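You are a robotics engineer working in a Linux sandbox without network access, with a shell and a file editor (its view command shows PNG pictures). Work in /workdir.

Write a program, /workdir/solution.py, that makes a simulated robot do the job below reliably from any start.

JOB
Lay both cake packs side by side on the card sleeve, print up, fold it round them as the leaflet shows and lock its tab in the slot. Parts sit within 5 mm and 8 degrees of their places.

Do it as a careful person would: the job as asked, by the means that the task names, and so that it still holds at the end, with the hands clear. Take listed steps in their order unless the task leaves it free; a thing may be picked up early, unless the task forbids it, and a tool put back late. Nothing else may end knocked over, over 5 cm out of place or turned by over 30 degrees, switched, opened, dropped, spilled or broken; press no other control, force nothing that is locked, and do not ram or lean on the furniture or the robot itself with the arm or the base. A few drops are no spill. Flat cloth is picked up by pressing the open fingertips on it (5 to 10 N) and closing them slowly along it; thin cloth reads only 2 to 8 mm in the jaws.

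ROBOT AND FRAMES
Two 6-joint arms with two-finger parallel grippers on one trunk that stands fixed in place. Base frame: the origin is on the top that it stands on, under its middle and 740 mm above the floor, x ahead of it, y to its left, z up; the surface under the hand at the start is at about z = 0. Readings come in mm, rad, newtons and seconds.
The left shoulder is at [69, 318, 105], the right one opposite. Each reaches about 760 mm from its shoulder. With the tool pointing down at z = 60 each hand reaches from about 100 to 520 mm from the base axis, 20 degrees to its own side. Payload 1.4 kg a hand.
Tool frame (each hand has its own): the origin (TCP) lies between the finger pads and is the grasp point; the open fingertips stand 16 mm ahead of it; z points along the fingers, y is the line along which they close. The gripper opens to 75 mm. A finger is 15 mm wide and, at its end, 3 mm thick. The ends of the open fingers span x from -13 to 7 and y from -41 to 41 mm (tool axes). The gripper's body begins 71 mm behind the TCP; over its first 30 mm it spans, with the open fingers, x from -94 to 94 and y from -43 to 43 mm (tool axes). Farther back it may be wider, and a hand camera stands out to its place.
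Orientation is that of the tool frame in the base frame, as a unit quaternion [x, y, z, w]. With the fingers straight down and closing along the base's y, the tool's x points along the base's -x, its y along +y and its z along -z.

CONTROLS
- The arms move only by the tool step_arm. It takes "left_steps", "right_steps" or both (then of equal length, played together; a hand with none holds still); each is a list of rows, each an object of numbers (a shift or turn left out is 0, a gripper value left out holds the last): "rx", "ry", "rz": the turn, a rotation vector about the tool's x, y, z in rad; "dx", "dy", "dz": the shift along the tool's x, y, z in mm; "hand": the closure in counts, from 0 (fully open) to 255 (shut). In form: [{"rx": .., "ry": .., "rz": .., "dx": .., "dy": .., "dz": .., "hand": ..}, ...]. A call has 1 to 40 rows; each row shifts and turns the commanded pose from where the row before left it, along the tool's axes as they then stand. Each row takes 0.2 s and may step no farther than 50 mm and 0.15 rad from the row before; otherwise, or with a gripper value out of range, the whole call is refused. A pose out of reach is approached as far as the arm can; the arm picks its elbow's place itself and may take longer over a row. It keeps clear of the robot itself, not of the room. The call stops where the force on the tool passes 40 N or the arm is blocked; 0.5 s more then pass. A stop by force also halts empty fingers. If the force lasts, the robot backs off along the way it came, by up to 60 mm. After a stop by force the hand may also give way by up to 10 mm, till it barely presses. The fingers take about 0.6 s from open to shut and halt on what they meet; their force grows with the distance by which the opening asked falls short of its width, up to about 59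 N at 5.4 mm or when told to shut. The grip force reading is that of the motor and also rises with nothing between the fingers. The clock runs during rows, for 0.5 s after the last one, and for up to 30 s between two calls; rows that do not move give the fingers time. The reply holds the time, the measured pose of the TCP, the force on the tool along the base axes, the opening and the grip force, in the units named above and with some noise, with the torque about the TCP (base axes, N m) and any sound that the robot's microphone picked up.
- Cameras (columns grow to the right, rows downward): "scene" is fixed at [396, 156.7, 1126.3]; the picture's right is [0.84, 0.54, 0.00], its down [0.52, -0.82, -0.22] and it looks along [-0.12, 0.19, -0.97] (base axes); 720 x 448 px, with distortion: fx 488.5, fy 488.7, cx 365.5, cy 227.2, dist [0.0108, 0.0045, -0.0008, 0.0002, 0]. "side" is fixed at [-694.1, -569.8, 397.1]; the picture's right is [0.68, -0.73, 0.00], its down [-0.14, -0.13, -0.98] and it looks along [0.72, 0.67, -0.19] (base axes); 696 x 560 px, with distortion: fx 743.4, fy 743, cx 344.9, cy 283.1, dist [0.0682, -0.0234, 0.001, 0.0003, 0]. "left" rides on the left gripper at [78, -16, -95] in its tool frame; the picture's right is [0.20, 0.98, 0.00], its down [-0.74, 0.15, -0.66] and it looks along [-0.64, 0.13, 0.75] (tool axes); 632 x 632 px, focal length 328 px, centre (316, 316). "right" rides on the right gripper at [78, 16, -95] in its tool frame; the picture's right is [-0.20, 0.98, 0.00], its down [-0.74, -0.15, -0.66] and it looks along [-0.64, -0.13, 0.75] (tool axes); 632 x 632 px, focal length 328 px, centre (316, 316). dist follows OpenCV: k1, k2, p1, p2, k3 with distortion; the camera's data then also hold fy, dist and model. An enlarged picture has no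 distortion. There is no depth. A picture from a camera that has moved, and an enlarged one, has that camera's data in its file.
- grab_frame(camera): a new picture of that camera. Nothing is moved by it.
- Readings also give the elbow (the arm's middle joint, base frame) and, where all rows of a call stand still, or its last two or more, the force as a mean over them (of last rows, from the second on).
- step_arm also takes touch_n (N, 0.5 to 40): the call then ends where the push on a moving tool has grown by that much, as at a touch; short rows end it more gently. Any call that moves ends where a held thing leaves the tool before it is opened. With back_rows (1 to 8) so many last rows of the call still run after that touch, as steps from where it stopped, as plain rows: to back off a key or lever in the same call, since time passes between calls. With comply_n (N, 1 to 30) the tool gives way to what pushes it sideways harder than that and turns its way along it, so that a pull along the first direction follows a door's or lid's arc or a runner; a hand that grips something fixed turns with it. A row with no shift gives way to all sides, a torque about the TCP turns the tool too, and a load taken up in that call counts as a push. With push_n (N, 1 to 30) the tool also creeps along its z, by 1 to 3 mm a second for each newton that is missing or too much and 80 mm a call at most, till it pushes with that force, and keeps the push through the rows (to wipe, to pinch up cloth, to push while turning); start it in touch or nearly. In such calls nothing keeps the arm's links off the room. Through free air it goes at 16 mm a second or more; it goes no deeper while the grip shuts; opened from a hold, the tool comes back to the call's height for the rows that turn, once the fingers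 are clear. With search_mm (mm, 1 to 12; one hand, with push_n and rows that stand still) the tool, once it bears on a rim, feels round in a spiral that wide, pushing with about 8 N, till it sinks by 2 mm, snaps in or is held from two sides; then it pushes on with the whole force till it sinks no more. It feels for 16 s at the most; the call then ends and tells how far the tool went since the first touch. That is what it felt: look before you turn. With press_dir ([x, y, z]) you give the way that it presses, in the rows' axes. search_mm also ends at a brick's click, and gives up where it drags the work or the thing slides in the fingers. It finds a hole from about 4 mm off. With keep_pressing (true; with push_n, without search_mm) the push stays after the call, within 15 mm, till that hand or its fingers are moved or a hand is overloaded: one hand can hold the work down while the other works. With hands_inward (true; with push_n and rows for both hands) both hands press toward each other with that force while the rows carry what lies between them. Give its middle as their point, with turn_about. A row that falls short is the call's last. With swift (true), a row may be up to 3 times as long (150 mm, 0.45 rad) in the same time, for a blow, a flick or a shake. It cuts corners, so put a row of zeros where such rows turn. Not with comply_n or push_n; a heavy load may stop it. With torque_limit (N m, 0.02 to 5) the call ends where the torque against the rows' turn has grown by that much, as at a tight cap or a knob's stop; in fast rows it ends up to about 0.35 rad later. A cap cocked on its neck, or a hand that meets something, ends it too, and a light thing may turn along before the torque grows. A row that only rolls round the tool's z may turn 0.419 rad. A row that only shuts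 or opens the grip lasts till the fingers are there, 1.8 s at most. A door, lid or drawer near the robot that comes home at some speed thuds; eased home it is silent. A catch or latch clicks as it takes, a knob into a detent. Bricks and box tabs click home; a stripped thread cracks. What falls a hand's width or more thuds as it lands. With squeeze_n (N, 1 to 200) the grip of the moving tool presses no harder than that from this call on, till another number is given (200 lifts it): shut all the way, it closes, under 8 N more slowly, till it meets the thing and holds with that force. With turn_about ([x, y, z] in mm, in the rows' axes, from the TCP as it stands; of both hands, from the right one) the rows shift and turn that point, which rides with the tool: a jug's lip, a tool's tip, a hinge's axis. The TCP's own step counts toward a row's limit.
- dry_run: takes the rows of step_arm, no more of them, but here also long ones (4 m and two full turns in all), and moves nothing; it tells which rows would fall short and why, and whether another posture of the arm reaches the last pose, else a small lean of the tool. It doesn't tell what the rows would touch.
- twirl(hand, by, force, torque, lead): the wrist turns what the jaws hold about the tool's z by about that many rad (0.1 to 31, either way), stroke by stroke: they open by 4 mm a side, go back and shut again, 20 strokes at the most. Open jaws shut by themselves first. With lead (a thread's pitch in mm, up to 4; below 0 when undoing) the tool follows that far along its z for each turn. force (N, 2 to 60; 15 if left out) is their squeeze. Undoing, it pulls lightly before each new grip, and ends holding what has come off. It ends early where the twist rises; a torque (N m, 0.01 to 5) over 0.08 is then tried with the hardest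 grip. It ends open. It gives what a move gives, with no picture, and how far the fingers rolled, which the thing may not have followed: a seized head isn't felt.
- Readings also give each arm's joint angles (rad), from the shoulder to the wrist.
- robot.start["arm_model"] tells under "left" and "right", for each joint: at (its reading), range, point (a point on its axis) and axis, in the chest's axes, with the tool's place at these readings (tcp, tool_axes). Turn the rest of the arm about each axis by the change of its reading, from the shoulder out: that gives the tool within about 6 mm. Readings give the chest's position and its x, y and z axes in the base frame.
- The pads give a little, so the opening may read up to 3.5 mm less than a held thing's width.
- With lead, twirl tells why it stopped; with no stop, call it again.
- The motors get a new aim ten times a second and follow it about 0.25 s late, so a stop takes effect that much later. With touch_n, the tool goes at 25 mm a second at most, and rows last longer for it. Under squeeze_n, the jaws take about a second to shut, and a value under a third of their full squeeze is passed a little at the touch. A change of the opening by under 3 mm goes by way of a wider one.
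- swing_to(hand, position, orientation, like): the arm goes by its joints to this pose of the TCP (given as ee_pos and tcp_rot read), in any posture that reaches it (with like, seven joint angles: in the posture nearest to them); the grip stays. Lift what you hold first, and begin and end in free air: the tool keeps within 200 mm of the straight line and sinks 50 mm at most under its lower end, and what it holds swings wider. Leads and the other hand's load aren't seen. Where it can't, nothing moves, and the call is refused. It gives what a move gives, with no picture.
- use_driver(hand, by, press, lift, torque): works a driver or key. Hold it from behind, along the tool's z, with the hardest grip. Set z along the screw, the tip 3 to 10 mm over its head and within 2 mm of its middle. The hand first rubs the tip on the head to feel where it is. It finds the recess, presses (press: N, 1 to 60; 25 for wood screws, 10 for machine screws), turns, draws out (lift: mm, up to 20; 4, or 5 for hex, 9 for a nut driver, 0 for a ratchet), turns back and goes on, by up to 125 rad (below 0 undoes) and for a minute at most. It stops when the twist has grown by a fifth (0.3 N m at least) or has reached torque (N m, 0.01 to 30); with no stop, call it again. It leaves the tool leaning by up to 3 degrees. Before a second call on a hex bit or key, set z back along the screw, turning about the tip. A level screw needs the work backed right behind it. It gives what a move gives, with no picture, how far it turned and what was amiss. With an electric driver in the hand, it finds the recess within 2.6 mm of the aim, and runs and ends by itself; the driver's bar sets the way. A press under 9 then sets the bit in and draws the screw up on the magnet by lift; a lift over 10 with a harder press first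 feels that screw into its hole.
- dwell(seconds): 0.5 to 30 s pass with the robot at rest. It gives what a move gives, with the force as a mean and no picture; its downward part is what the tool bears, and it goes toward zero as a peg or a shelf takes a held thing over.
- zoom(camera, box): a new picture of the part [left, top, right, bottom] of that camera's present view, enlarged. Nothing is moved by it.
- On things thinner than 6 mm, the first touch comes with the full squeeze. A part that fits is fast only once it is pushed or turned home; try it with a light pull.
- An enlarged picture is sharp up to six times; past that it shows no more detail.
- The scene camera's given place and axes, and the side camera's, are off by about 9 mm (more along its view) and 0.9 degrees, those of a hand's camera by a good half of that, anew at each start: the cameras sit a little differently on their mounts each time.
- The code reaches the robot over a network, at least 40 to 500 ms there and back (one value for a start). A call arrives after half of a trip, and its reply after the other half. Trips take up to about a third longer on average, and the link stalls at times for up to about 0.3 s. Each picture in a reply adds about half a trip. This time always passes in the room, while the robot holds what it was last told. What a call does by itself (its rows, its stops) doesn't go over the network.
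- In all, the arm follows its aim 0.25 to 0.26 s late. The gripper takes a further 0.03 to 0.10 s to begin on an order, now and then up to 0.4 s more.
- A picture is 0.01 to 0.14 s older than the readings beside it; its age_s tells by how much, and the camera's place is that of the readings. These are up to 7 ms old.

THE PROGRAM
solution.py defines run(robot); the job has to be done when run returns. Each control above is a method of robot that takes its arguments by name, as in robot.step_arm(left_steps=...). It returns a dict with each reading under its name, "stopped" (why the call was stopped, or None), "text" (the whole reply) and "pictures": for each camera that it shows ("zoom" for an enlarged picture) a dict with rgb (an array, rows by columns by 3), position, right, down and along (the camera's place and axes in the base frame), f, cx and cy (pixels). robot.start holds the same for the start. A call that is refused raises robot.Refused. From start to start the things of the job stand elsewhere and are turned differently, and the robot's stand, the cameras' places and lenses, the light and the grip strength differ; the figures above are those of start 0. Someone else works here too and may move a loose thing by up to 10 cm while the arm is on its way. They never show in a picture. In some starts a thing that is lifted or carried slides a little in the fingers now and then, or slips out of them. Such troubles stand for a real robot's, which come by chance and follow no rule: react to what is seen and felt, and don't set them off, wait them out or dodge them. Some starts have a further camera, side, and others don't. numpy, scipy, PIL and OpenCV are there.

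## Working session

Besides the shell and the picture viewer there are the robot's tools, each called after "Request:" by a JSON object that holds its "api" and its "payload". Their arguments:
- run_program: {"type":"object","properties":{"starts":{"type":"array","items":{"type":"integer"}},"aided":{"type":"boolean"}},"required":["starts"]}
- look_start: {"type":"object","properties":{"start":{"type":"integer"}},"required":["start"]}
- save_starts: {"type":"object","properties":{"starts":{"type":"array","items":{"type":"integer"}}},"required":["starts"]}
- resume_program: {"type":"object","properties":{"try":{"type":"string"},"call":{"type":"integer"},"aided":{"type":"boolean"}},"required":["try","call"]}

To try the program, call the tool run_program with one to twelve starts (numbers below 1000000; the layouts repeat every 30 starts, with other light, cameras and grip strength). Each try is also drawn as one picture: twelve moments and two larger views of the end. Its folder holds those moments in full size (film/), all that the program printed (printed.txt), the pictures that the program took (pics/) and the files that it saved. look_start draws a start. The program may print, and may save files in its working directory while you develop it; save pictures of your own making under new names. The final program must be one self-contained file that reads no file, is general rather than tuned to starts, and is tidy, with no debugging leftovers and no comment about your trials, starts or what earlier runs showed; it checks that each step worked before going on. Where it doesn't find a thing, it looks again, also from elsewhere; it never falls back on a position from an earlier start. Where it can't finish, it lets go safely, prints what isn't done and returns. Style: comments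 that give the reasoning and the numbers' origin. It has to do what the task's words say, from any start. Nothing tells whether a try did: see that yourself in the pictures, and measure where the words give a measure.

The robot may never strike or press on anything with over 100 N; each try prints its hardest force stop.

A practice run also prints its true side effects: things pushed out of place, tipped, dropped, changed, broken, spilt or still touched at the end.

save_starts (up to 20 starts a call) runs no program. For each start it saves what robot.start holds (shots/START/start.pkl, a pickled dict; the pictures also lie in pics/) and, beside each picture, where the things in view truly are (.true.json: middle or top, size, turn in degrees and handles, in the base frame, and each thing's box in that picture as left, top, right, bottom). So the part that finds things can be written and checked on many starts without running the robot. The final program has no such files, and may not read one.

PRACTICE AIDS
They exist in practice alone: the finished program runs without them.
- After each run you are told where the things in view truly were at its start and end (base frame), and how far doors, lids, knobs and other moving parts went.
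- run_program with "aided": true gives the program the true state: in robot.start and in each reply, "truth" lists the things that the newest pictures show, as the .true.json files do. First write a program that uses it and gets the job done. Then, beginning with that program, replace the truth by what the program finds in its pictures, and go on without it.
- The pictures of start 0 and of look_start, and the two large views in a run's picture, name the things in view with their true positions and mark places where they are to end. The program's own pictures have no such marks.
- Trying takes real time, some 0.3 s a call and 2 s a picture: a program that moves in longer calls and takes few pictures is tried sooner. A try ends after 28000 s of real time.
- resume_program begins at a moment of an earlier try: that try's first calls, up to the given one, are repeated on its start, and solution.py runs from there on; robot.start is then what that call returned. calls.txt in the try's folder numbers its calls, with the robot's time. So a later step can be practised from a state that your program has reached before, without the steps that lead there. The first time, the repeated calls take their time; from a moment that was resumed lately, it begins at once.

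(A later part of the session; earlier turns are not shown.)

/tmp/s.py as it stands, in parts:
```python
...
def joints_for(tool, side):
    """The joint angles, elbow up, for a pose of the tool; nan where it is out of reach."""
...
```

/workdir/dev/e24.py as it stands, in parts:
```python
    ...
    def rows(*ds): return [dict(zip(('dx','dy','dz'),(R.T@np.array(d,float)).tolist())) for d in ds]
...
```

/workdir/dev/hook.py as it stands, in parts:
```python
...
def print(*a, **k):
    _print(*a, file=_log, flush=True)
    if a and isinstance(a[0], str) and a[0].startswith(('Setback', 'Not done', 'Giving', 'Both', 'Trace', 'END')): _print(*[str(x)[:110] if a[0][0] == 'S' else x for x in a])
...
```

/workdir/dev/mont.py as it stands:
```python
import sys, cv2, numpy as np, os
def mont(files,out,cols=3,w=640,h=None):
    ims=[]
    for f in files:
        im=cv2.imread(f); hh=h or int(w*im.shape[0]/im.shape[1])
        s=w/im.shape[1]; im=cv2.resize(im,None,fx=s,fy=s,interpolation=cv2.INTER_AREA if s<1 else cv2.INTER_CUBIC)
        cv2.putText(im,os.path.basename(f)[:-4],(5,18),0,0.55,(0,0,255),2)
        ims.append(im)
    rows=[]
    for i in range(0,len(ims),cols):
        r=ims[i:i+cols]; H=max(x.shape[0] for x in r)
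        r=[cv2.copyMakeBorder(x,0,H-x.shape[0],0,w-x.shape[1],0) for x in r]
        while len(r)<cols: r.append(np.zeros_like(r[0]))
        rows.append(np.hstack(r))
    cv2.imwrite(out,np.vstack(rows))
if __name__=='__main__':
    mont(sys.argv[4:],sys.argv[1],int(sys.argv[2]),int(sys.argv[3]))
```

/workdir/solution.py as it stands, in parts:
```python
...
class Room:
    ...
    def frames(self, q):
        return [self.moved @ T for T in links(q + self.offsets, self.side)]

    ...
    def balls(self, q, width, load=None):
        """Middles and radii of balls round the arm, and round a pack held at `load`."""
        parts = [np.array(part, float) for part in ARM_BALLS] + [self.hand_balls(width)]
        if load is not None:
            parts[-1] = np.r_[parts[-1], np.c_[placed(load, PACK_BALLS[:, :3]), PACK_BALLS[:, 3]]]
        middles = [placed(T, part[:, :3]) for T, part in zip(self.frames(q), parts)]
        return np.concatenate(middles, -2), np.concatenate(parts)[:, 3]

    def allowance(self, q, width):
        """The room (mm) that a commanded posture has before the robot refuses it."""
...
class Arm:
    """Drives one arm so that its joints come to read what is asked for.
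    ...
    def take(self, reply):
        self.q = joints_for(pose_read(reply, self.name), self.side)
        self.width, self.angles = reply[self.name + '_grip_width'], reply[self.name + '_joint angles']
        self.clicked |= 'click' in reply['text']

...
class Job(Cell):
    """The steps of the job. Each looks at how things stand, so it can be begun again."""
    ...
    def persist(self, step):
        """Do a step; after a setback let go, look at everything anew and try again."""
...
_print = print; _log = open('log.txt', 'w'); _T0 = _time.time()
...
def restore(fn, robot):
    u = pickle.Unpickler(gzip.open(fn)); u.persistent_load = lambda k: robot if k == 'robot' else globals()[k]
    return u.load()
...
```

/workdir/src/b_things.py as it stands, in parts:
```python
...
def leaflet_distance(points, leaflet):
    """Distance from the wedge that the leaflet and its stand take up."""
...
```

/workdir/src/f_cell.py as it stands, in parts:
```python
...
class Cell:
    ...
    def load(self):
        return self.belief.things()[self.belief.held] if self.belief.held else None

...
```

View /workdir/runs/048_start61/film.png

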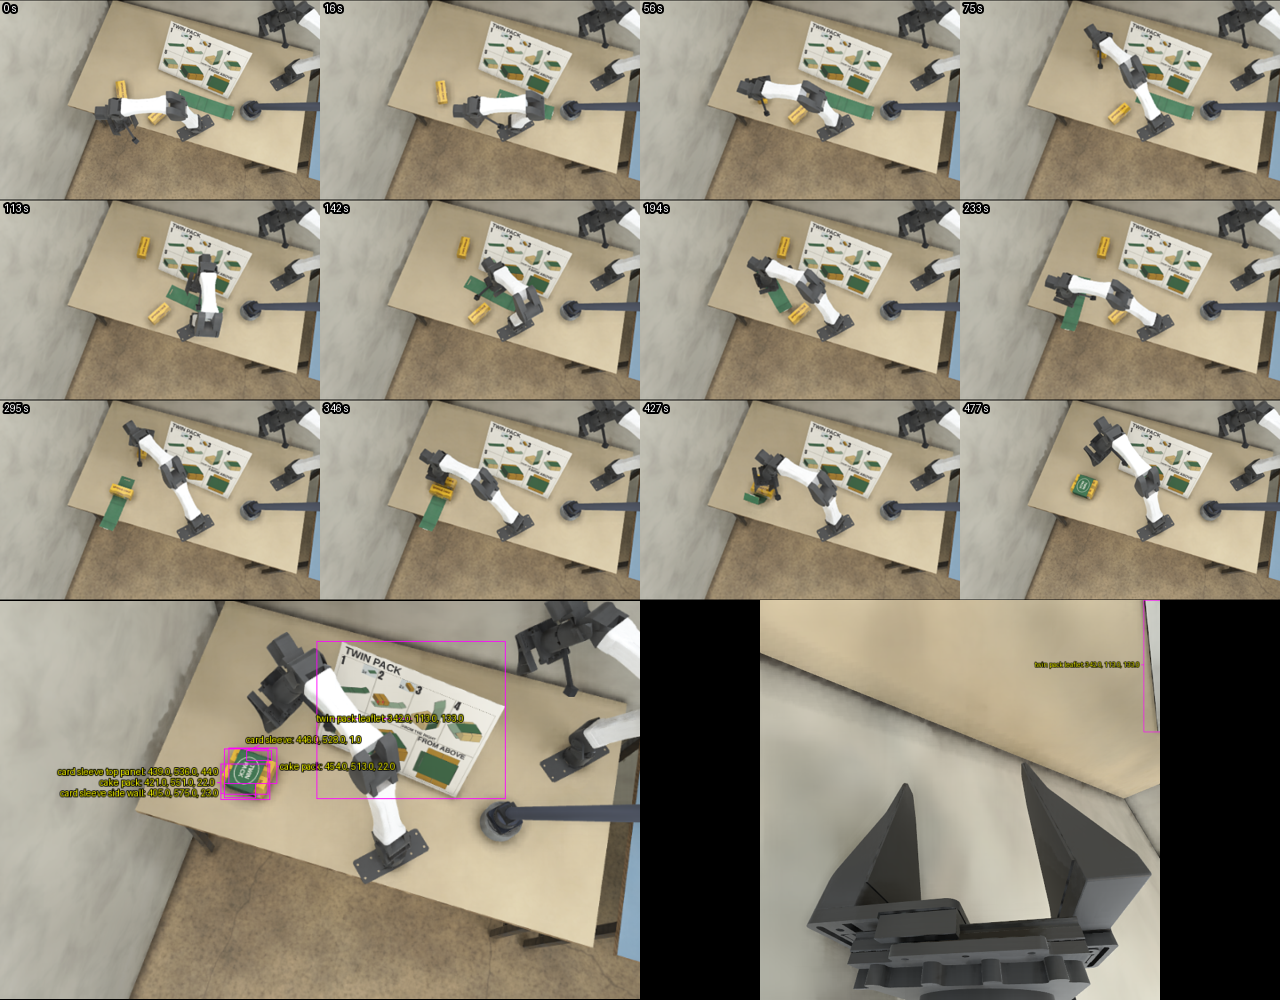

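```bash
cd /workdir; cat src/a_geometry.py; python3 - <<'E'
import pickle, numpy as np
np.set_printoptions(precision=2, suppress=True, linewidth=200)
L,F=pickle.load(open('runs/048_start61/lag.pkl','rb'))
for f in F:
    if 30<=f[0]<=47: print(f[0], f[2], (f[3]-f[2])*1e3, f[4], f[5])
E
```

```text
"""Twin pack: lay two cake packs on a card sleeve, fold it round them and lock its tab.

One arm does the job:
  1. find table, leaflet, sleeve and packs, and calibrate the arm on them with its camera;
  2. slide the sleeve to where the hand has room for the whole fold;
  3. lay the packs on the base panel and close the gap between them;
  4. pinch the tab wall and crease the hinges, so that the card stays curled;
  5. push the curled card over the packs and steer the tab into its slot.

Lengths are in mm and poses are 4 x 4 matrices; most functions take whole arrays of them.
"""
from contextlib import suppress

import cv2
import numpy as np
from scipy.ndimage import map_coordinates
from scipy.sparse import coo_matrix
from scipy.sparse.csgraph import dijkstra
from scipy.spatial.transform import Rotation


class Setback(Exception):
    """A step did not come off. It may be tried again after a new look."""


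# ------------------------------------------------------------------------------ geometry

X, Y, Z = range(3)
rad, inv, norm = np.radians, np.linalg.inv, np.linalg.norm


def shift(x=0.0, y=0.0, z=0.0):
    x, y, z = np.broadcast_arrays(x, y, z)
    T = np.zeros(x.shape + (4, 4)) + np.eye(4)
    T[..., X, 3], T[..., Y, 3], T[..., Z, 3] = x, y, z
    return T


def turn(axis, angle):
    T = np.zeros(np.shape(angle) + (4, 4)) + np.eye(4)
    i, j = (axis + 1) % 3, (axis + 2) % 3
    T[..., i, i] = T[..., j, j] = np.cos(angle)
    T[..., j, i] = np.sin(angle)
    T[..., i, j] = -T[..., j, i]
    return T


def flat(spot):
    """The pose on the table for [x, y, yaw]."""
    spot = np.asarray(spot, float)
    return shift(spot[..., 0], spot[..., 1]) @ turn(Z, spot[..., 2])


def spot_of(T):
    return np.stack([T[..., X, 3], T[..., Y, 3], np.arctan2(T[..., Y, X], T[..., X, X])], -1)


def pose(v):
    """The pose for [x, y, z, rotation vector]."""
    T = shift(v[..., 0], v[..., 1], v[..., 2])
    R = Rotation.from_rotvec(v[..., 3:].reshape(-1, 3)).as_matrix()
    T[..., :3, :3] = R.reshape(v.shape[:-1] + (3, 3))
    return T


def vector_of(T):
    return np.r_[T[:3, 3], Rotation.from_matrix(T[:3, :3]).as_rotvec()]


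def placed(T, points):
    """Points (n x 3) given in the frames T, in the frame that T is given in."""
    return np.asarray(points, float) @ np.swapaxes(T[..., :3, :3], -1, -2) + T[..., None, :3, 3]


def wrapped(angle, period=2 * np.pi):
    return (angle + period / 2) % period - period / 2


def grid(*axes):
    return np.stack(np.meshgrid(*axes, indexing='ij'), -1).reshape(-1, len(axes)).astype(float)


def box_distance(points, half):
    """Signed distance from a box round the origin with these half sizes."""
    d = np.abs(points) - half
    return norm(np.maximum(d, 0), axis=-1) + np.minimum(d.max(-1), 0)


def straight(A, B, step=15.0, angle=0.1):
    """Poses along the straight way from A (left out) to B."""
    v = vector_of(inv(A) @ B)
    n = int(max(norm(v[:3]) / step, norm(v[3:]) / angle)) + 1
    return A @ pose(np.arange(1, n + 1)[:, None] / n * v)


def between(waypoints, steps):
    """Rows that lead through the waypoints, no column changing by more than its step."""
    waypoints = np.array(waypoints, float)
    return np.concatenate([np.linspace(a, b, int(np.max(np.abs(b - a) / steps)) + 2)[1:]
                           for a, b in zip(waypoints, waypoints[1:])])


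def search(score, middle, spread, rounds=40, crowd=150):
    """The best point of a rugged score, by differential evolution."""
    rng = np.random.default_rng(0)
    x = middle + rng.normal(size=(4 * crowd, len(middle))) * spread
    x[0] = middle
    s = score(x)
    keep = np.argsort(-s)[:crowd]
    x, s = x[keep], s[keep]
    for _ in range(rounds):
        good = x[np.argsort(-s)[rng.integers(crowd // 8, size=crowd)]]
        a, b = x[rng.integers(crowd, size=(2, crowd))]
        trial = x + rng.uniform(0.3, 0.9, (crowd, 1)) * (good - x + a - b)
        t = score(trial)
        better = t > s
        x[better], s[better] = trial[better], t[better]
    return x[s.argmax()], s.max()


# ------------------------------------------------------------------------------- the arm

# Link lengths and joint ranges are those of robot.start['arm_model'], whose third joint is
# fixed and is left out. side is +1 for the left arm and -1 for the right one.
JOINT_LOW = np.array([-2.583, -1.536, 0.035, -1.536, 0.035, -2.059])
JOINT_HIGH = np.array([3.019, 2.059, 3.054, 1.536, 3.107, 2.059])
WRIST_TO_TOOL = turn(Y, np.pi / 2) @ shift(44, 0, 166.3)
TIP = 16.0      # the fingertips stand this far ahead of the TCP
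OPEN = 75.0
DOWN = np.array([0.0, 0.0, -1.0])
STIFFNESS = np.array([100, 100, 100, 10, 10, 10])   # N m per rad that a joint trails its command


def arm_base(side):
    return np.array([60.0, 300.0 * side])


def links(q, side):
    """The frames of upper arm, forearm, wrist and tool."""
    q = np.moveaxis(q, -1, 0)
    upper = shift(*arm_base(side), 105) @ turn(Z, -side * q[0]) @ shift(20) @ turn(Y, q[1])
    fore = upper @ shift(z=264) @ turn(Y, q[2] - np.pi / 2)
    wrist = fore @ shift(245, 0, 60) @ turn(Y, q[3])
    tool = wrist @ shift(74) @ turn(Z, side * (q[4] - np.pi / 2)) @ turn(X, -side * q[5])
    return upper, fore, wrist, tool @ WRIST_TO_TOOL


def joints_for(tool, side):
    """The joint angles, elbow up, for a pose of the tool; nan where it is out of reach."""
    T = shift(*-arm_base(side), -105) @ tool @ inv(WRIST_TO_TOOL)
    swing = np.arctan2(T[..., Y, 3], T[..., X, 3])
    T = turn(Z, -swing) @ T
    yaw = np.arcsin(np.clip(T[..., Y, X], -1, 1))
    pitch = wrapped(np.arctan2(-T[..., Z, X], T[..., X, X]) - np.pi / 2) + np.pi / 2
    rest = turn(Z, -yaw) @ turn(Y, -pitch) @ T
    roll = np.arctan2(rest[..., Z, Y], rest[..., Y, Y])
    out, up = T[..., X, 3] - 20 - 74 * np.cos(pitch), T[..., Z, 3] + 74 * np.sin(pitch)
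    a, b, c = 264, np.hypot(245, 60), np.hypot(out, up)
    with np.errstate(invalid='ignore'):
        shoulder = np.arctan2(out, up) - np.arccos((a * a + c * c - b * b) / (2 * a * c))
        elbow = np.arccos((c * c - a * a - b * b) / (2 * a * b)) + np.arctan2(60, 245)
    return np.stack([-side * swing, shoulder, elbow, pitch - shoulder - elbow + np.pi / 2,
                     np.pi / 2 + side * yaw, -side * roll], -1)


def bearing(q, side, force):
    """How far the command has to be ahead of a posture for the fingertips to push with a force."""
    near = q[..., None, :] + np.r_[np.zeros((1, 6)), 1e-4 * np.eye(6)]
    tips = placed(links(near, side)[-1], [[0, 0, TIP]])[..., 0, :] / 1000
    levers = (tips[..., 1:, :] - tips[..., :1, :]) / 1e-4
    return (levers * np.asarray(force)[..., None, :]).sum(-1) / STIFFNESS


def slack(q):
    """How far (rad) the joints are from the ends of their ranges."""
    room = np.minimum(q - JOINT_LOW, JOINT_HIGH - q)
    # A nearly stretched elbow turns small errors of reach into large ones of angle.
    room[..., 2] -= 0.6 * (q[..., 2] < np.pi / 2)
    # joints_for holds only with the wrist in front of the base's axis and not bent over backwards.
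    shoulder, fore, pitch = np.moveaxis(np.cumsum(q[..., 1:4], -1), -1, 0)
    out = 20 + 264 * np.sin(shoulder) + 245 * np.sin(fore) - 60 * np.cos(fore) + 74 * np.sin(pitch)
    return np.nan_to_num(np.min([room.min(-1), (out - 50) / 400, pitch - 0.5], 0), nan=-9.0)
30 [ 0.2  -0.42  2.44  1.    1.7   0.97] [ 1.25 -2.16  1.    6.99  5.37  7.2 ] [0.9, 0.0, 0.1] [0.02, -0.01, -0.02]
32 [ 0.2  -0.4   2.53  0.88  1.69  0.97] [ 0.96  7.62 -0.44 -2.88 -0.39  0.09] [-0.7, -1.0, 0.9] [0.01, 0.03, 0.01]
33 [ 0.2  -0.39  2.54  0.86  1.7   0.97] [ 2.16 21.58 31.76  0.12 13.7   0.91] [1.2, -0.9, 10.5] [0.08, 0.14, -0.02]
34 [ 0.21 -0.39  2.54  0.86  1.7   0.98] [-5.65 15.52 25.61 11.4  17.44 -5.92] [0.8, 0.3, 9.2] [0.0, 0.05, -0.03]
35 [-0.02 -0.21  2.42  0.77  1.65  0.6 ] [-171.47  326.24 -261.03 -157.03    5.4  -223.35] [1.1, -0.4, 0.1] [-0.02, 0.03, 0.03]
37 [-0.01 -0.21  2.42  0.77  1.65  0.61] [-3.8   1.41 -3.06  1.77 -2.94 -1.73] [-0.2, -0.1, -0.6] [-0.03, -0.04, 0.0]
38 [ 0.   -0.28  2.29  0.98  1.65  0.62] [-2.06 -0.77 -0.68 -5.22  1.49  3.34] [0.1, -0.1, 0.5] [-0.02, 0.0, 0.01]
39 [ 0.53 -0.42  2.15  1.38  1.59 -0.23] [-0.91 -4.74 -3.13  4.66 -2.28 -8.16] [0.0, 0.5, -0.1] [0.0, 0.0, -0.01]
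41 [ 0.34 -0.44  2.45  1.05  1.4  -1.08] [-0.14 -3.94  6.2  -1.41 -5.7  -4.29] [0.9, -1.0, -0.4] [0.02, 0.01, 0.02]
43 [ 0.35 -0.41  2.53  0.93  1.4  -1.07] [ 7.   -4.35  8.42 -4.98  4.98  6.53] [-0.9, 0.4, 0.8] [0.02, -0.03, 0.0]
44 [ 0.35 -0.41  2.56  0.91  1.4  -1.07] [ 1.11 16.27 32.91  0.19 -8.28 -0.44] [1.3, 0.0, 9.7] [0.0, 0.29, -0.01]
45 [ 0.36 -0.4   2.55  0.91  1.4  -1.07] [ 2.38 12.43 28.94 -1.43 -5.31 -2.57] [-1.0, 0.4, 7.8] [-0.01, 0.16, 0.03]
46 [-0.14  0.09  2.14  0.9   1.39 -1.65] [-11.21  29.56   7.91 -98.24  20.79 -28.83] [-2.8, -2.2, 7.8] [-0.02, 0.17, 0.08]
47 [-0.16  0.04  2.01  1.1   1.38 -1.68] [-1.12 -2.51 -5.21  1.49  4.44 -3.06] [-0.3, 0.0, -0.2] [0.03, -0.01, 0.01]
```

```bash
cd /workdir; cat src/d_plans.py
```

```text
# ---------------------------------------------------------------------------- hand poses

def hand_at(x, z, lean=90.0, tilt=0.0, camera=1, y=0.0, finger=0.0):
    """The tool's pose in a thing's frame, with the fingers closing in its x-z plane.

    The point between the fingertips, or the one `finger` mm beside it, is at (x, y, z).
    lean is the angle from the x axis up to the fingers; tilt then tips the hand toward the
    side (+y or -y) that its camera is on. Both are in degrees.
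    """
    return (shift(x, y, z) @ turn(Y, rad(90.0 - lean)) @ shift(-finger)
            @ turn(Z, camera * np.pi / 2) @ turn(X, np.pi) @ turn(Y, -rad(tilt)) @ shift(z=-TIP))


def on_panel(folds, panel, along, off=0.0):
    """x, z and slope of a point on a panel, `along` from its hinge and `off` its outer face."""
    T = panel_frames(rad(np.array(folds, float)))[panel] @ shift(along - PANELS[panel] / 2, 0, -off)
    return T[X, 3], T[Z, 3], float(sum(folds[:panel]))


# Tilted by 45 degrees, the wide side of the gripper points up: the hand can then pinch the tab
# wall just above the table and swing it over the packs.
PINCH_LEAN, PINCH_DEPTH = 42.0, 24.0
# A hinge springs back to about half of its sharpest crease. So the tab wall's hinge is first
# bent far past square; then the side wall is stood up and the top begun.
CREASING = [(5, 5, 70), (6, 6, 100), (6, 6, 141), (10, 10, 100), (30, 25, 75), (50, 35, 60),
            (60, 40, 55), (70, 45, 45), (78, 50, 35), (85, 55, 25), (65, 45, 50), (42, 30, 62)]
CURLED_FOLDS = rad([40.0, 26.0, 66.0])
LOCK_TILT = 30.0
# Side wall and top as the fingertip pushes them over, and the hand's lean.
PUSHING_OVER = [(40, 26, 50), (54, 40, 60), (66, 53, 70), (74, 67, 75), (80, 80, 80), (84, 88, 85)]
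INSPECTING = (-20, 62, 102, 12)     # x, z, lean and tilt from which both packs and the lip show
GRIP_HEIGHT, HOVER = 25.0, 56.0     # of the fingertips, to hold a pack and to pass over one


def pinch_tilt(camera, side):
    """The camera sits off the middle; where that puts it lower, it allows less tilt."""
    return 45.0 if camera == side else 38.0


def fold_poses(camera, side):
    """The poses that bound the hand's way through the fold."""
    tilt = pinch_tilt(camera, side)
    poses = [hand_at(x, z, PINCH_LEAN, tilt, camera) for x, z in ((270, 46), (267, 21), (228, 13))]
    poses += [hand_at(*on_panel(folds, 3, PINCH_DEPTH), tilt, camera) for folds in CREASING]
    poses += [hand_at(*on_panel((side, top, 0), 2, 68)[:2], lean, LOCK_TILT, camera)
              for side, top, lean in PUSHING_OVER[::2]]
    poses += [hand_at(90, 190, 120, tilt, camera), hand_at(150, 105, 50, 40, camera),
              hand_at(-25, 35, 120, LOCK_TILT, camera), hand_at(-60, 110, 110, LOCK_TILT, camera),
              hand_at(7, 30, 90, 10, camera), hand_at(7, 75, 90, 10, camera),
              hand_at(*INSPECTING, camera)]
    return np.array(poses)


def grips():
    """Ways to hold a pack, as tool poses in its frame, and how awkward each one is."""
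    camera, tilt, lean = grid([-1, 1], [-15, 0, 12, 25, 38], [90, 78, 102, 68, 112]).T
    # A leaning hand has one fingertip higher, which must still get below the pack's top.
    height = GRIP_HEIGHT - 0.25 * np.abs(lean - 90)
    awkward = np.abs(tilt - 8) / 60 + np.abs(lean - 90) / 8
    return turn(Z, np.pi / 2) @ hand_at(0, height, lean, tilt, camera), awkward


GRIPS, AWKWARD = grips()


def presses(places, yaws, tilts, height=CARD):
    """Ways to press both fingertips on a thing's middle line, the handiest first."""
    # A tilt of 10 degrees puts the wrist right above them, so that the push doesn't bend it.
    tilt, x, yaw = grid(tilts, places, yaws).T
    return shift(x) @ turn(Z, rad(yaw)) @ hand_at(0, height, 90, tilt)


# For each kind of thing: the presses, an opening with which both fingertips stay on it at any
# yaw, and the pushes (N) to choose from. A harder one holds better; a lighter one needs less room.
SLEEVE_PRESSES = presses([95, 60, 130, 30, 165, 0], range(0, 360, 30), [10, 24, -6, 38]), 62.0, (12, 7)
PACK_PRESSES = presses([0, -35, 35], range(0, 360, 30), [10, 24, -6, 38], PACK[Z]), 20.0, (5,)


# -------------------------------------------------------------------------------- planning

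# Balls (x, y, z, radius) that cover the links, in their frames, as the pictures show them.
ARM_BALLS = [[[0, 0, z, 38] for z in (150, 210)] + [[0, 0, 264, 58]],
             [[x, 0, 58, 40] for x in (60, 120, 180)] + [[245, 0, 60, 46]],
             [[74, 0, z, 40] for z in (5, 60)]]
FINGER_BALLS = [[0, 1.5, 14, 2], [-17, 3.5, -1, 3.5], [3, 3.5, -1, 3.5], [-44, 6, -30, 6],
                [0, 8, -25, 8], [-84, 8, -48, 8], [-4, 14, -54, 14], [-44, 14, -58, 14],
                [-80, 14, -62, 14]]
PACK_BALLS = grid([-52, -18, 18, 52], [-17, 17], [8, 32], [10])
TABLE_BOX = shift(z=-500), np.array([2000, 2000, 500 + CARD])


class Room:
    """What the arm has to keep clear of. Postures are given as the joints read them."""

    def __init__(self, belief, leaflet, table, idle):
        self.side, self.leaflet, self.table = belief.side, leaflet, table
        self.base = arm_base(self.side)
        self.offsets, self.moved = belief.errors(belief.middle, belief.x)
        # The robot works from the nearest edge; a wall may stand behind any other one.
        self.walled = np.argsort(table.inside(self.base))[1:]
        # Two balls of 110 mm cover the forearm's end and the hand of the arm that stays idle.
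        _, _, wrist, tool = links(idle, -self.side)
        self.idle = wrist[:3, 3], placed(tool, [[0, 0, -70]])[0]
        self.wariness = 5.0     # mm added to what the robot's own guard is known to keep free

    def frames(self, q):
        return [self.moved @ T for T in links(q + self.offsets, self.side)]

    def joints_for(self, tool):
        return joints_for(inv(self.moved) @ tool, self.side) - self.offsets

    def hand_balls(self, width):
        body = [[-44, 0, -135, 34], [-44, 0, -100, 34], [84, -18 * self.side, -100, 20],
                [35, -8 * self.side, -112, 12], *grid([-80, -5], [-31, 31], [-68], [12])]
        return np.array(body + [[x, s * (width / 2 + y), z, r]
                                for s in (-1, 0, 1) for x, y, z, r in FINGER_BALLS])

    def balls(self, q, width, load=None):
        """Middles and radii of balls round the arm, and round a pack held at `load`."""
        parts = [np.array(part, float) for part in ARM_BALLS] + [self.hand_balls(width)]
        if load is not None:
            parts[-1] = np.r_[parts[-1], np.c_[placed(load, PACK_BALLS[:, :3]), PACK_BALLS[:, 3]]]
        middles = [placed(T, part[:, :3]) for T, part in zip(self.frames(q), parts)]
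        return np.concatenate(middles, -2), np.concatenate(parts)[:, 3]

    def allowance(self, q, width):
        """The room (mm) that a commanded posture has before the robot refuses it."""
        balls = self.hand_balls(width)
        P = placed(links(np.nan_to_num(q), self.side)[-1], balls[:, :3])
        # Its guard keeps the hand off the arm's base plate and column, and off the mast's foot.
        # These sizes are a fit, good to about 8 mm, to what dry_run answers.
        gaps = np.min([box_distance(P - [*self.base, 0], [0, 60, 33]) - 47,
                       box_distance(P - [*self.base, 0], [0, 0, 112]) - 62,
                       box_distance(P, [0, 0, 40]) - 51], 0)
        return np.minimum((gaps - balls[:, 3]).min(-1) - self.wariness, 400 * (slack(q) - 0.04))

    def clearance(self, q, width, boxes=(), load=None):
        """The room left (mm) beyond the safety margins, also round boxes (pose, half sizes)."""
        P, radius = self.balls(np.nan_to_num(q), width, load)
        gaps = [leaflet_distance(P, self.leaflet) - 18,
                self.table.inside(P)[..., self.walled].min(-1),
                norm(P[..., :2], axis=-1) - np.where(P[..., Z] < 70, 60, 45)]
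        gaps += [norm(P - middle, axis=-1) - 110 for middle in self.idle]
        gaps += [box_distance(placed(inv(T), P), half) - 8 for T, half in boxes]
        return np.minimum((np.min(gaps, 0) - radius).min(-1), self.allowance(q, width))

    def pressing_room(self, tool, width, force, boxes=()):
        """The room of the hand while it pushes, for which its command lies well beyond it."""
        q = self.joints_for(tool)
        room = self.clearance(q, width, boxes)
        live = room > -10
        q, force = q[live], np.broadcast_to(force, room.shape + (3,))[live]
        room[live] = np.minimum(room[live], self.allowance(q + bearing(q, self.side, force), width))
        return room

    def room_for(self, tool, width, boxes=(), load=None):
        return self.clearance(self.joints_for(tool), width, boxes, load)

    def peril(self, points):
        """What a slip would risk: a pack is carried low, and where it can be picked up again."""
        safe = np.min([self.table.inside(points).min(-1) - 60,
                       leaflet_distance(points, self.leaflet) - 100,
                       norm(points[..., :2] - self.base, axis=-1) - 200], 0)
        return points[..., Z] + 2 * np.maximum(-safe, 0)

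    def route(self, start, goal, margin, width, boxes, load=None):
        """A smooth path of the joints that keeps `margin` mm of room, less near its ends."""
        def curves(bends, t):
            t = t[:, None]
            return ((1 - t) * start + t * goal
                    + 3 * t * (1 - t) * ((1 - t) * bends[:, None, :6] + t * bends[:, None, 6:]))

        def rating(bends, count):
            q = curves(bends, np.linspace(0, 1, count))
            tips = placed(links(q, self.side)[-1], [[0, 0, TIP], [0, 0, -120]])
            steps = norm(np.diff(tips, axis=1, prepend=tips[:, :1]), axis=-1).max(-1)
            gone, room = np.cumsum(steps, -1), self.clearance(q, width, boxes, load)
            ends, away = np.array([room[:, :1], room[:, -1:]]), np.array([gone, gone[:, -1:] - gone])
            wanted = (ends + 0.25 * away + np.clip(-ends, 0, 0.5 * away)).min(0).clip(max=margin)
            short = np.maximum(wanted - room, 0)
            peril = 0 if load is None else self.peril(tips[:, :, 0]).mean(-1)
            return (short.max(-1), (np.minimum(wanted, 0) - room).max(-1),
                    gone[:, -1] + 6 * peril + 15 * short.max(-1) + 30 * short.mean(-1))

        count = int(np.clip(np.abs(goal - start).max() / 0.07, 12, 36))
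        bends = np.zeros(12)
        if load is not None or rating(bends[None], 3 * count)[0] > 1:
            # A thin card can slip between the postures that are tried; then more are tried.
            for spread, count in (0.3, count), (0.6, 2 * count), (0.4, 3 * count):
                bends = search(lambda bends: -rating(bends, count)[2], bends, spread, 30, 48)[0]
                if rating(bends[None], 120)[1] < 4:
                    break
            else:
                raise Setback('the arm finds no free way')
        # It starts and ends gently, in rows of at most 30 mm and 0.1 rad.
        q = curves(bends[None], np.linspace(0, 1, 50))[0]
        length = norm(np.diff(links(q, self.side)[-1][:, :3, 3], axis=0), axis=-1).sum()
        rows = int(1.5 * max(length / 30, np.abs(np.diff(q, axis=0)).sum(0).max() / 0.1)) + 3
        return curves(bends[None], 0.5 - 0.5 * np.cos(np.linspace(0, np.pi, rows + 1)[1:]))[0]

    def lying_room(self, spots, outline, supported):
        """The room left round a flat thing's outline, and inside the table's edges."""
        P = on_table(placed(flat(spots), on_table(outline))[..., :2])
        inside = self.table.inside(P)
        return np.min([leaflet_distance(P, self.leaflet).min(-1) - 18,
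                       inside[..., self.walled].min((-1, -2)),
                       inside[..., supported, :].min((-1, -2)) - 12], 0)

    def robot_room(self, spots, outline):
        """The room left between a flat thing and the arm's base plate and the mast's foot."""
        P = placed(flat(spots), on_table(outline))[..., :2]
        return np.minimum(box_distance(P - self.base, [36, 100]), norm(P, axis=-1) - 45).min(-1)

    def resting_room(self, spots, other):
        """The room round a pack at these spots, with a finger's width to the other pack."""
        beside = placed(inv(flat(other)) @ flat(spots), on_table(PACK_OUTLINE))[..., :2]
        return np.min([self.lying_room(spots, PACK_OUTLINE, slice(None)),
                       self.robot_room(spots, PACK_OUTLINE),
                       box_distance(beside, PACK[:2] / 2).min(-1) - 15], 0)

    def gripping_room(self, packs, tools):
        """The room of the open hand with each of these grips, at the packs and above them."""
        tools = packs[..., None, :, :] @ tools
        return np.minimum(self.room_for(tools, OPEN),
                          self.room_for(shift(z=HOVER - GRIP_HEIGHT) @ tools, OPEN))

    def upright_room(self, spots):
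        """The room for the best grip that doesn't lean, of packs at these spots."""
        upright = AWKWARD < 0.6
        return (self.gripping_room(flat(spots), GRIPS[upright]) - 15 * AWKWARD[upright]).max(-1)

    def folding_room(self, sleeves):
        """The room that the whole fold has with the sleeve at these spots, and the camera's side."""
        T = flat(sleeves)
        camera = np.sign(placed(inv(T), [[*self.base, 0]])[:, 0, Y])
        # The packs and the card beside them need the table; the flat tail may overhang.
        loaded = grid([-65, 65], [-60, 60])
        outline = np.r_[loaded, grid([150, 255], [-40, 40])]
        room = np.minimum(self.lying_room(sleeves, outline, slice(0, 6)),
                          self.robot_room(sleeves, outline))
        for left, right in zip(fold_poses(1, self.side), fold_poses(-1, self.side)):
            live = room > -10
            tool = T[live] @ np.where(camera[live, None, None] > 0, left, right)
            room[live] = np.minimum(room[live], self.room_for(tool, 40))
        return room, camera


SLEEVE_OUTLINE = grid(np.linspace(*SLEEVE_ENDS, 12), [-CARD_WIDTH / 2, CARD_WIDTH / 2])
SLEEVE_MIDDLE = np.mean(SLEEVE_ENDS)
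PACK_OUTLINE = grid(np.linspace(-60, 60, 5), [-25, 25])
AMPLE = 40.0    # mm of room for the fold; more is of no use


def sleeve_to_pack(sleeves, packs):
    """The gap between the flat sleeve and a pack; the two arrays of spots broadcast."""
    P = placed(shift(-SLEEVE_MIDDLE) @ inv(flat(sleeves)) @ flat(packs), on_table(PACK_OUTLINE))
    return box_distance(P[..., :2], [np.ptp(SLEEVE_ENDS) / 2, CARD_WIDTH / 2]).min(-1)


class Slides:
    """The ways that the flat sleeve can be slid over the table, on a lattice of its spots."""
    STEP, TURNS = 24, 24

    def __init__(self, room):
        self.room = room
        steps = np.arange(-22, 23)
        cells = grid(steps, steps, range(self.TURNS))
        middles = np.c_[room.base + cells[:, :2] * self.STEP, cells[:, 2] * 2 * np.pi / self.TURNS]
        spots = spot_of(flat(middles) @ shift(-SLEEVE_MIDDLE))
        free = self.lying_room(spots)
        keep = np.flatnonzero(free > -25)
        pressed = np.zeros(len(keep), bool)
        for press in presses([95, 0, 165], range(0, 360, 90), [10, 30]):
            pressed[~pressed] = room.pressing_room(flat(spots[keep[~pressed]]) @ press, 62, 7 * DOWN) > 4
        keep = keep[pressed]
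        self.spots, cells = spots[keep], cells[keep].astype(int)
        # Tight places are dear rather than forbidden, as the sleeve may start in one.
        self.toll = (1 + np.maximum(15 - free[keep], 0) ** 2 / 50
                     + 2 * (room.robot_room(self.spots, SLEEVE_OUTLINE) < 0))
        self.folding = room.folding_room(self.spots)[0]
        number = {tuple(cell): i for i, cell in enumerate(cells.tolist())}
        pairs = [(i, number.get((x + a, y + b, (t + c) % self.TURNS)))
                 for a, b, c in grid(*[(-1, 0, 1)] * 3).astype(int).tolist()[:13]
                 for (x, y, t), i in number.items()]
        self.first, self.second = np.array([pair for pair in pairs if pair[1] is not None]).T
        self.length = self.apart(self.spots[self.first], self.spots[self.second])

    def lying_room(self, spots):
        # The card lies steady as long as its middle third is on the table.
        outline = np.r_[[[20, 0], [170, 0]], SLEEVE_OUTLINE]
        return self.room.lying_room(spots, outline, slice(0, 2))

    @staticmethod
    def apart(a, b):
        ends = [[x, 0, 0] for x in SLEEVE_ENDS]
        return np.sqrt(((placed(flat(a), ends) - placed(flat(b), ends)) ** 2).sum(-1).mean(-1))

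    @staticmethod
    def cramp(room, gap):
        """How many mm of sliding it is worth to avoid a spot with this room and gap to the packs."""
        return (1.2 * np.maximum(AMPLE - room, 0) ** 2 + 20 * np.maximum(15 - room, 0) ** 2
                + 20 * np.maximum(25 - gap, 0))

    def best(self, sleeve, packs):
        """The cost and the spots of the best slide past these packs to a good folding spot."""
        gap = np.min([sleeve_to_pack(self.spots, pack) for pack in packs]
                     + [np.full(len(self.spots), 99)], 0)
        toll = self.toll + np.maximum(20 - gap, 0) ** 2 / 25
        open_ = np.minimum(gap[self.first], gap[self.second]) > 0
        weights = self.length * (toll[self.first] + toll[self.second]) / 2
        ways = coo_matrix((weights[open_], (self.first[open_], self.second[open_])), (len(gap),) * 2)
        start = np.argmin(self.apart(self.spots, sleeve) + 2 * toll + 99 * (gap <= 0))
        cost, before = dijkstra(ways, directed=False, indices=start, return_predecessors=True)
        cost += self.cramp(self.folding, gap)
        cost[self.folding < 0] = np.inf
        path = [cost.argmin()]
        while before[path[-1]] >= 0:
            path.append(before[path[-1]])
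        return cost.min(), np.r_[[sleeve], self.spots[path[::-1]]]

    def roomiest(self, spot, packs):
        """The best spot for folding between this point of the lattice and its neighbours."""
        def score(spots):
            gap = np.min([sleeve_to_pack(spots, pack) for pack in packs], 0)
            # A slide ends some degrees off its aim, so the room has to last to both sides.
            near = flat(spots) @ shift(SLEEVE_MIDDLE) @ turn(Z, rad([[-4], [0], [4]])) @ shift(-SLEEVE_MIDDLE)
            room = self.room.folding_room(spot_of(near).reshape(-1, 3))[0].reshape(3, -1)
            return -self.cramp(room.clip(-5), gap).mean(0) - 2 * self.apart(spots, spot)
        return search(score, spot, [8, 8, 0.08], 12, 32)[0]

    def parking(self, pack, other, path):
        """The cost (mm of sliding) and the spot for setting a pack down off the sleeve's path."""
        room = self.room
        radius, angle, skew = grid(np.arange(200, 600, 20), rad(np.arange(-180, 180, 4)),
                                   rad([-45, 0, 45, 90])).T
        spots = np.c_[room.base + radius[:, None] * np.c_[np.cos(angle), np.sin(angle)], angle + skew]
        spots = spots[room.resting_room(spots, other) > 5]
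        spots = spots[sleeve_to_pack(path[:, None], spots).min(0) > 22]
        free = np.min([room.upright_room(spots), room.resting_room(spots, other) + 10,
                       sleeve_to_pack(path[:, None], spots).min(0) - 12], 0)
        # The strait between the arm's base and the mast is hard to pass with a pack.
        behind = (spots[:, X] < 90) & (spots[:, Y] * room.side < 300)
        cost = (norm(spots[:, :2] - pack[:2], axis=-1) / 2 + 20 * np.maximum(25 - free, 0) + 600 * behind
                + 2 * np.maximum(norm(spots[:, :2] - room.base, axis=-1) - 460, 0))
        best = [i for i in np.argsort(cost) if free[i] > 0][:120]
        if not best:
            return np.inf, pack
        # Unless one grip serves at both ends, the pack has to be dragged out first.
        ends = flat(spots[best]) @ turn(Z, rad([[0], [180]]))
        both = np.minimum(room.gripping_room(flat(pack), GRIPS), room.gripping_room(ends, GRIPS).max(0))
        cost = cost[best] + 30 * (10 - (both - 3 * AWKWARD).max(-1)).clip(0, 20)
        return cost.min(), spots[best[cost.argmin()]]

    def plan(self, sleeve, packs):
        """The sleeve's path, and the packs (number, spot) that have to make way first."""
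        best = np.inf, None, None, None
        for away in ([], [0], [1], [0, 1], [1, 0]):
            cost, path = self.best(sleeve, [packs[i] for i in (0, 1) if i not in away])
            # Even at best, setting a pack aside is as much trouble as 350 mm of sliding.
            cost, spots = cost + 350 * len(away), list(packs)
            for i in away:
                if cost < best[0]:
                    trouble, spots[i] = self.parking(packs[i], spots[1 - i], path)
                    cost += trouble
            if cost < best[0]:
                best = cost, path, spots, away
        cost, path, spots, away = best
        if path is None:
            raise Setback('there is no way to bring the sleeve to a place with room for folding')
        return np.r_[path[:-1], [self.roomiest(path[-1], spots)]], [(i, spots[i]) for i in away]

    def stroke(self, path, packs):
        """The spots through which the fingers lead the sleeve along the first part of a path."""
        middles = spot_of(flat(path) @ shift(SLEEVE_MIDDLE))
        middles[:, 2] = np.unwrap(middles[:, 2])
        middles = np.r_[middles[:1], between(middles, [5, 5, 0.035])]
        for _ in range(25):
            middles[1:-1] = (middles[:-2] + middles[1:-1] + middles[2:]) / 3
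        # The card slips under the fingers, so it is looked at again after 16 cm or 35 degrees.
        steps = np.diff(middles, axis=0, prepend=middles[:1])
        gone, turned = np.cumsum(norm(steps[:, :2], axis=-1)), np.cumsum(np.abs(steps[:, 2]))
        last = np.flatnonzero((np.hypot(gone, 155 * turned) < 160) & (turned < 0.62))[-1]
        middles = middles[None, :last + 1]
        # Pressed down, it turns only while it slides, by some 2.5 mm for each degree. Where the
        # path gives less, it is led round a small loop meanwhile, to the side that has room.
        if gone[last] < 140 * turned[last]:
            rows = np.linspace(0, last, 20)
            middles = np.stack([np.interp(rows, range(last + 1), column) for column in middles[0].T], -1)
            angle = rad(np.arange(0, 360, 45)[:, None] + np.linspace(0, 360, len(rows)))
            loops = (9 + 16 * turned[last]) * np.stack([np.cos(angle), np.sin(angle), 0 * angle], -1)
            middles = middles + loops - loops[:, :1]
        spots = spot_of(flat(middles) @ shift(-SLEEVE_MIDDLE))
        hand = self.room.room_for(flat(spots)[..., None, :, :] @ SLEEVE_PRESSES[0][:36], OPEN).max(-1)
        free = np.min([self.lying_room(spots), hand - 25,
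                       *(sleeve_to_pack(spots, pack) - 5 for pack in packs)], 0)
        return spots[np.minimum(free, 20).sum(-1).argmax()]
```

```bash
cd /workdir; cat > /tmp/c61.py <<'E'
import sys; sys.path.insert(0,'.')
import os; os.chdir('/tmp'); sys.path.insert(0,'/workdir')
import solution as S, numpy as np
from solution import *
job=restore('/workdir/runs/048_start61/ck040_bring_sleeve.pkl',None)
r=job.room
q=np.array([-0.02,-0.21,2.42,0.77,1.65,0.6])
for q in (np.array([0.21,-0.39,2.54,0.86,1.7,0.98]),q, np.array([-0.06,-0.15,2.38,0.77,1.65,0.55])):
    P,rad_=r.balls(q,62)
    d=leaflet_distance(P,r.leaflet)-rad_
    i=d.argsort()[:4]
    sys.stdout.write(f'{r.frames(q)[-1][:3,3]} leaf {d[i]} {i} {P[i[0]]} allow {r.allowance(q,62)} minz {(P[:,2]-rad_)[[j for j in range(len(P))]].round(0)}\n')
E
python3 /tmp/c61.py; grep -n "def leaflet_distance" -A22 src/b_things.py; grep -n "LEAFLET" src/b_things.py | head
```

```text
[214.2 264.3  17.3] leaf [49.1 52.7 55.8 56.4] [17 19 18 21] [237.6 241.5   3.7] allow 42.00018616479015 minz [203. 258. 288. 322. 289. 256. 216. 149. 155. 124.  89.  81. 109.  87.  86.  73.  73.   2.  18.  14.  49.  34.  72.  57.  68.  79.   1.  18.  14.  49.  34.  71.  57.  68.  78.   1.  18.  14.  48.  34.  71.  57.  68.
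  78.]
[256.3 303.8  18. ] leaf [54.3 58.6 58.9 62.3] [17 19 18 21] [275.9 277.7   4.2] allow 63.79595957272741 minz [211. 269. 302. 331. 295. 260. 217. 150. 158. 124.  90.  83. 111.  86.  86.  74.  74.   2.  18.  15.  49.  35.  71.  58.  68.  78.   2.  18.  15.  49.  35.  71.  58.  69.  78.   2.  18.  15.  49.  35.  71.  58.  69.
  79.]
[263.9 313.7  16.5] leaf [56.4 60.5 60.5 63.8] [17 18 19 21] [282.8 287.6   2. ] allow 66.49933604810747 minz [213. 272. 305. 332. 296. 259. 215. 148. 155. 123.  88.  83. 110.  83.  84.  72.  73.   0.  16.  13.  46.  32.  68.  56.  66.  75.   1.  17.  14.  47.  33.  69.  57.  66.  76.   1.  17.  14.  48.  34.  69.  57.  67.
  77.]
46:def leaflet_distance(points, leaflet):
47-    """Distance from the wedge that the leaflet and its stand take up."""
48-    x, y, z = np.moveaxis(placed(inv(flat(leaflet)), points), -1, 0)
49-    beside = np.abs(x) - 210
50-    before = np.maximum(np.maximum(z * 0.5 - y * 0.866, y - 193), z - 265)
51-    return np.where((beside > 0) & (before > 0), np.hypot(beside, before),
52-                    np.maximum(beside, before))
53-
54-
55-# ------------------------------------------------------------------------------ pictures
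56-
57-class Picture:
58-    """A camera's picture, its lens and its colours as they differ from the table's."""
59-
60-    def __init__(self, data):
61-        self.given = shift(*data['position'])
62-        axes = np.array([data['right'], data['down'], data['along']]).T
63-        self.given[:3, :3] = Rotation.from_matrix(axes).as_matrix()
64-        self.focal = np.array([data['f'], data.get('fy') or data['f']])
65-        self.centre = np.array([data['cx'], data['cy']]) - 0.5
66-        self.distortion = np.zeros(5) if data.get('dist') is None else np.array(data['dist'])
67-        self.rgb = np.asarray(data['rgb'], np.float32)
68-        self.size = np.array(self.rgb.shape[1::-1])
24:LEAFLET_FACE = turn(X, rad(60))
25:LEAFLET_CORNERS = np.array([[-210, 0, 0], [210, 0, 0], [210, 306, 0], [-210, 306, 0]])
27:LEAFLET_PRINT = (
133:    return picture.blot(camera, placed(flat(leaflet) @ LEAFLET_FACE, LEAFLET_CORNERS))
149:    spots = on_table(np.concatenate(LEAFLET_PRINT).astype(float))
150:    kinds = np.repeat(range(3), [len(s) for s in LEAFLET_PRINT])
156:            face = flat(leaflet) @ LEAFLET_FACE
186:    feet = placed(flat(leaflet), LEAFLET_CORNERS[:2])[:, :2]
```

```bash
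cd /workdir; python3 dev/mont.py /tmp/m.jpg 2 632 runs/048_start61/ov031.jpg runs/048_start61/film/04_113s.png; grep -l "passed its limit" runs/04[4-8]*/log.txt; grep -h "Setback" runs/04[5-8]*/log.txt | cut -c1-90 | sort | uniq -c
```

```text
runs/048_start61/log.txt
      2 Setback: a pack is not to be found
      1 Setback: left hand out of reach, approached as far as the arm can: row 29 (row 29: the arm
      1 Setback: left hand out of reach, approached as far as the arm can: row 35 (row 35: the arm
      1 Setback: right hand out of reach, approached as far as the arm can: row 26 (row 26: the ar
      1 Setback: stopped in row 12 (left hand): the held thing left the tool; the commanded pose i
      1 Setback: stopped in row 13 (left hand): the held thing left the tool; the commanded pose i
      1 Setback: stopped in row 15 (right hand): the held thing left the tool; the commanded pose 
      1 Setback: stopped in row 19 (left hand): the force on the tool passed its limit at 40 N (th
      1 Setback: stopped in row 3 (left hand): the held thing left the tool; the commanded pose is
      1 Setback: stopped in row 9 (left hand): the held thing left the tool; the commanded pose is
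      2 Setback: the arm finds no free way
      1 Setback: the fingers came down on something
      6 Setback: the hand did not get there
      3 Setback: the hand is held back
      1 Setback: the tab cannot be made out
      2 Setback: the tab did not lock
```

View /tmp/m.jpg

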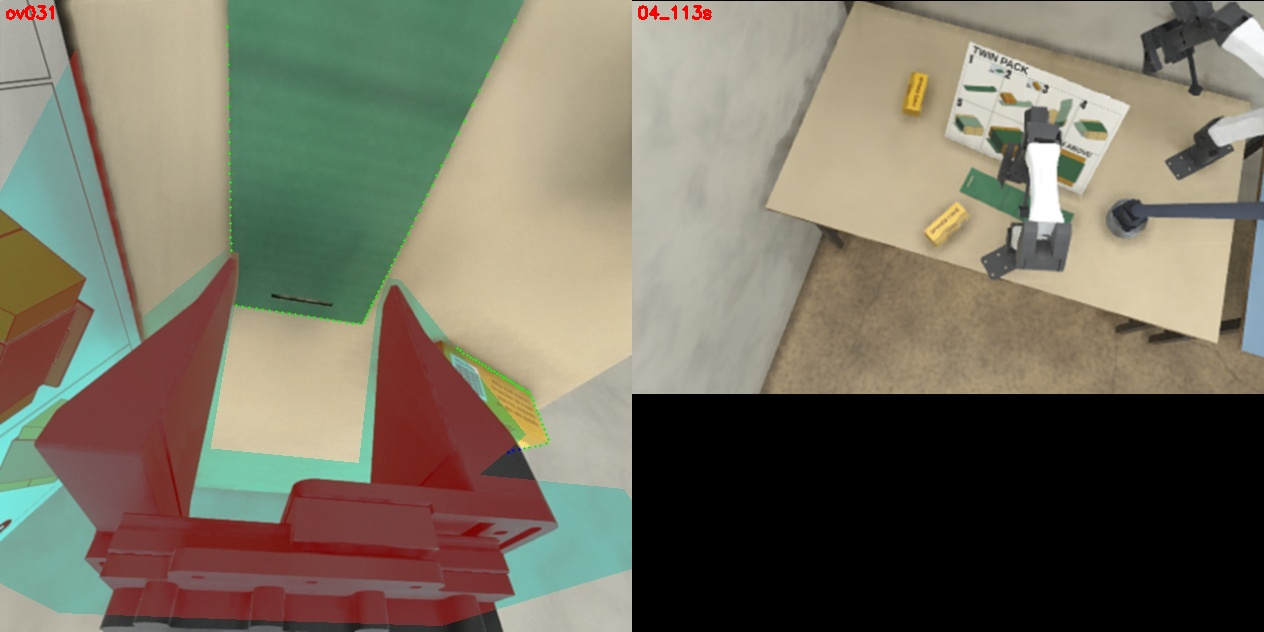

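```bash
cd /workdir; cat dev/build.sh; cat > dev/r61.py <<'E'
_send = Arm.send
def send(a, rows, **o):
    if a.robot.n == 34 and len(rows) > 15:
        print('rows', len(rows))
        for i, part in enumerate([rows[:8], rows[8:12], rows[12:15]] + [[r] for r in rows[15:26]]):
            r = a.robot.step_arm(left_steps=part, **o); a.take(r)
            _print(i, np.round(list(part[-1].values()), 3).tolist(), r['left_ee_pos'], r['left_contact_force'], r['left_torque'], r['stopped'], (joints_for(a.aim, a.side) * 0 + a.q).round(3).tolist())
            if r['stopped']: break
        raise KeyError
    _send(a, rows, **o)
Arm.send = send
RESUME = ('/workdir/runs/048_start61/ck010_bring_sleeve.pkl', lambda job: job.persist(Job.bring_sleeve))
E
cp solution.py /tmp/sol_keep.py; cat solution.py dev/r61.py > /tmp/s.py; cp /tmp/s.py solution.py
```

```text
#!/bin/bash
# usage: build.sh [dev files...]
cd /workdir; cat src/[a-z]_*.py "$@" > solution.py; python3 -m py_compile solution.py && wc -l solution.py
```

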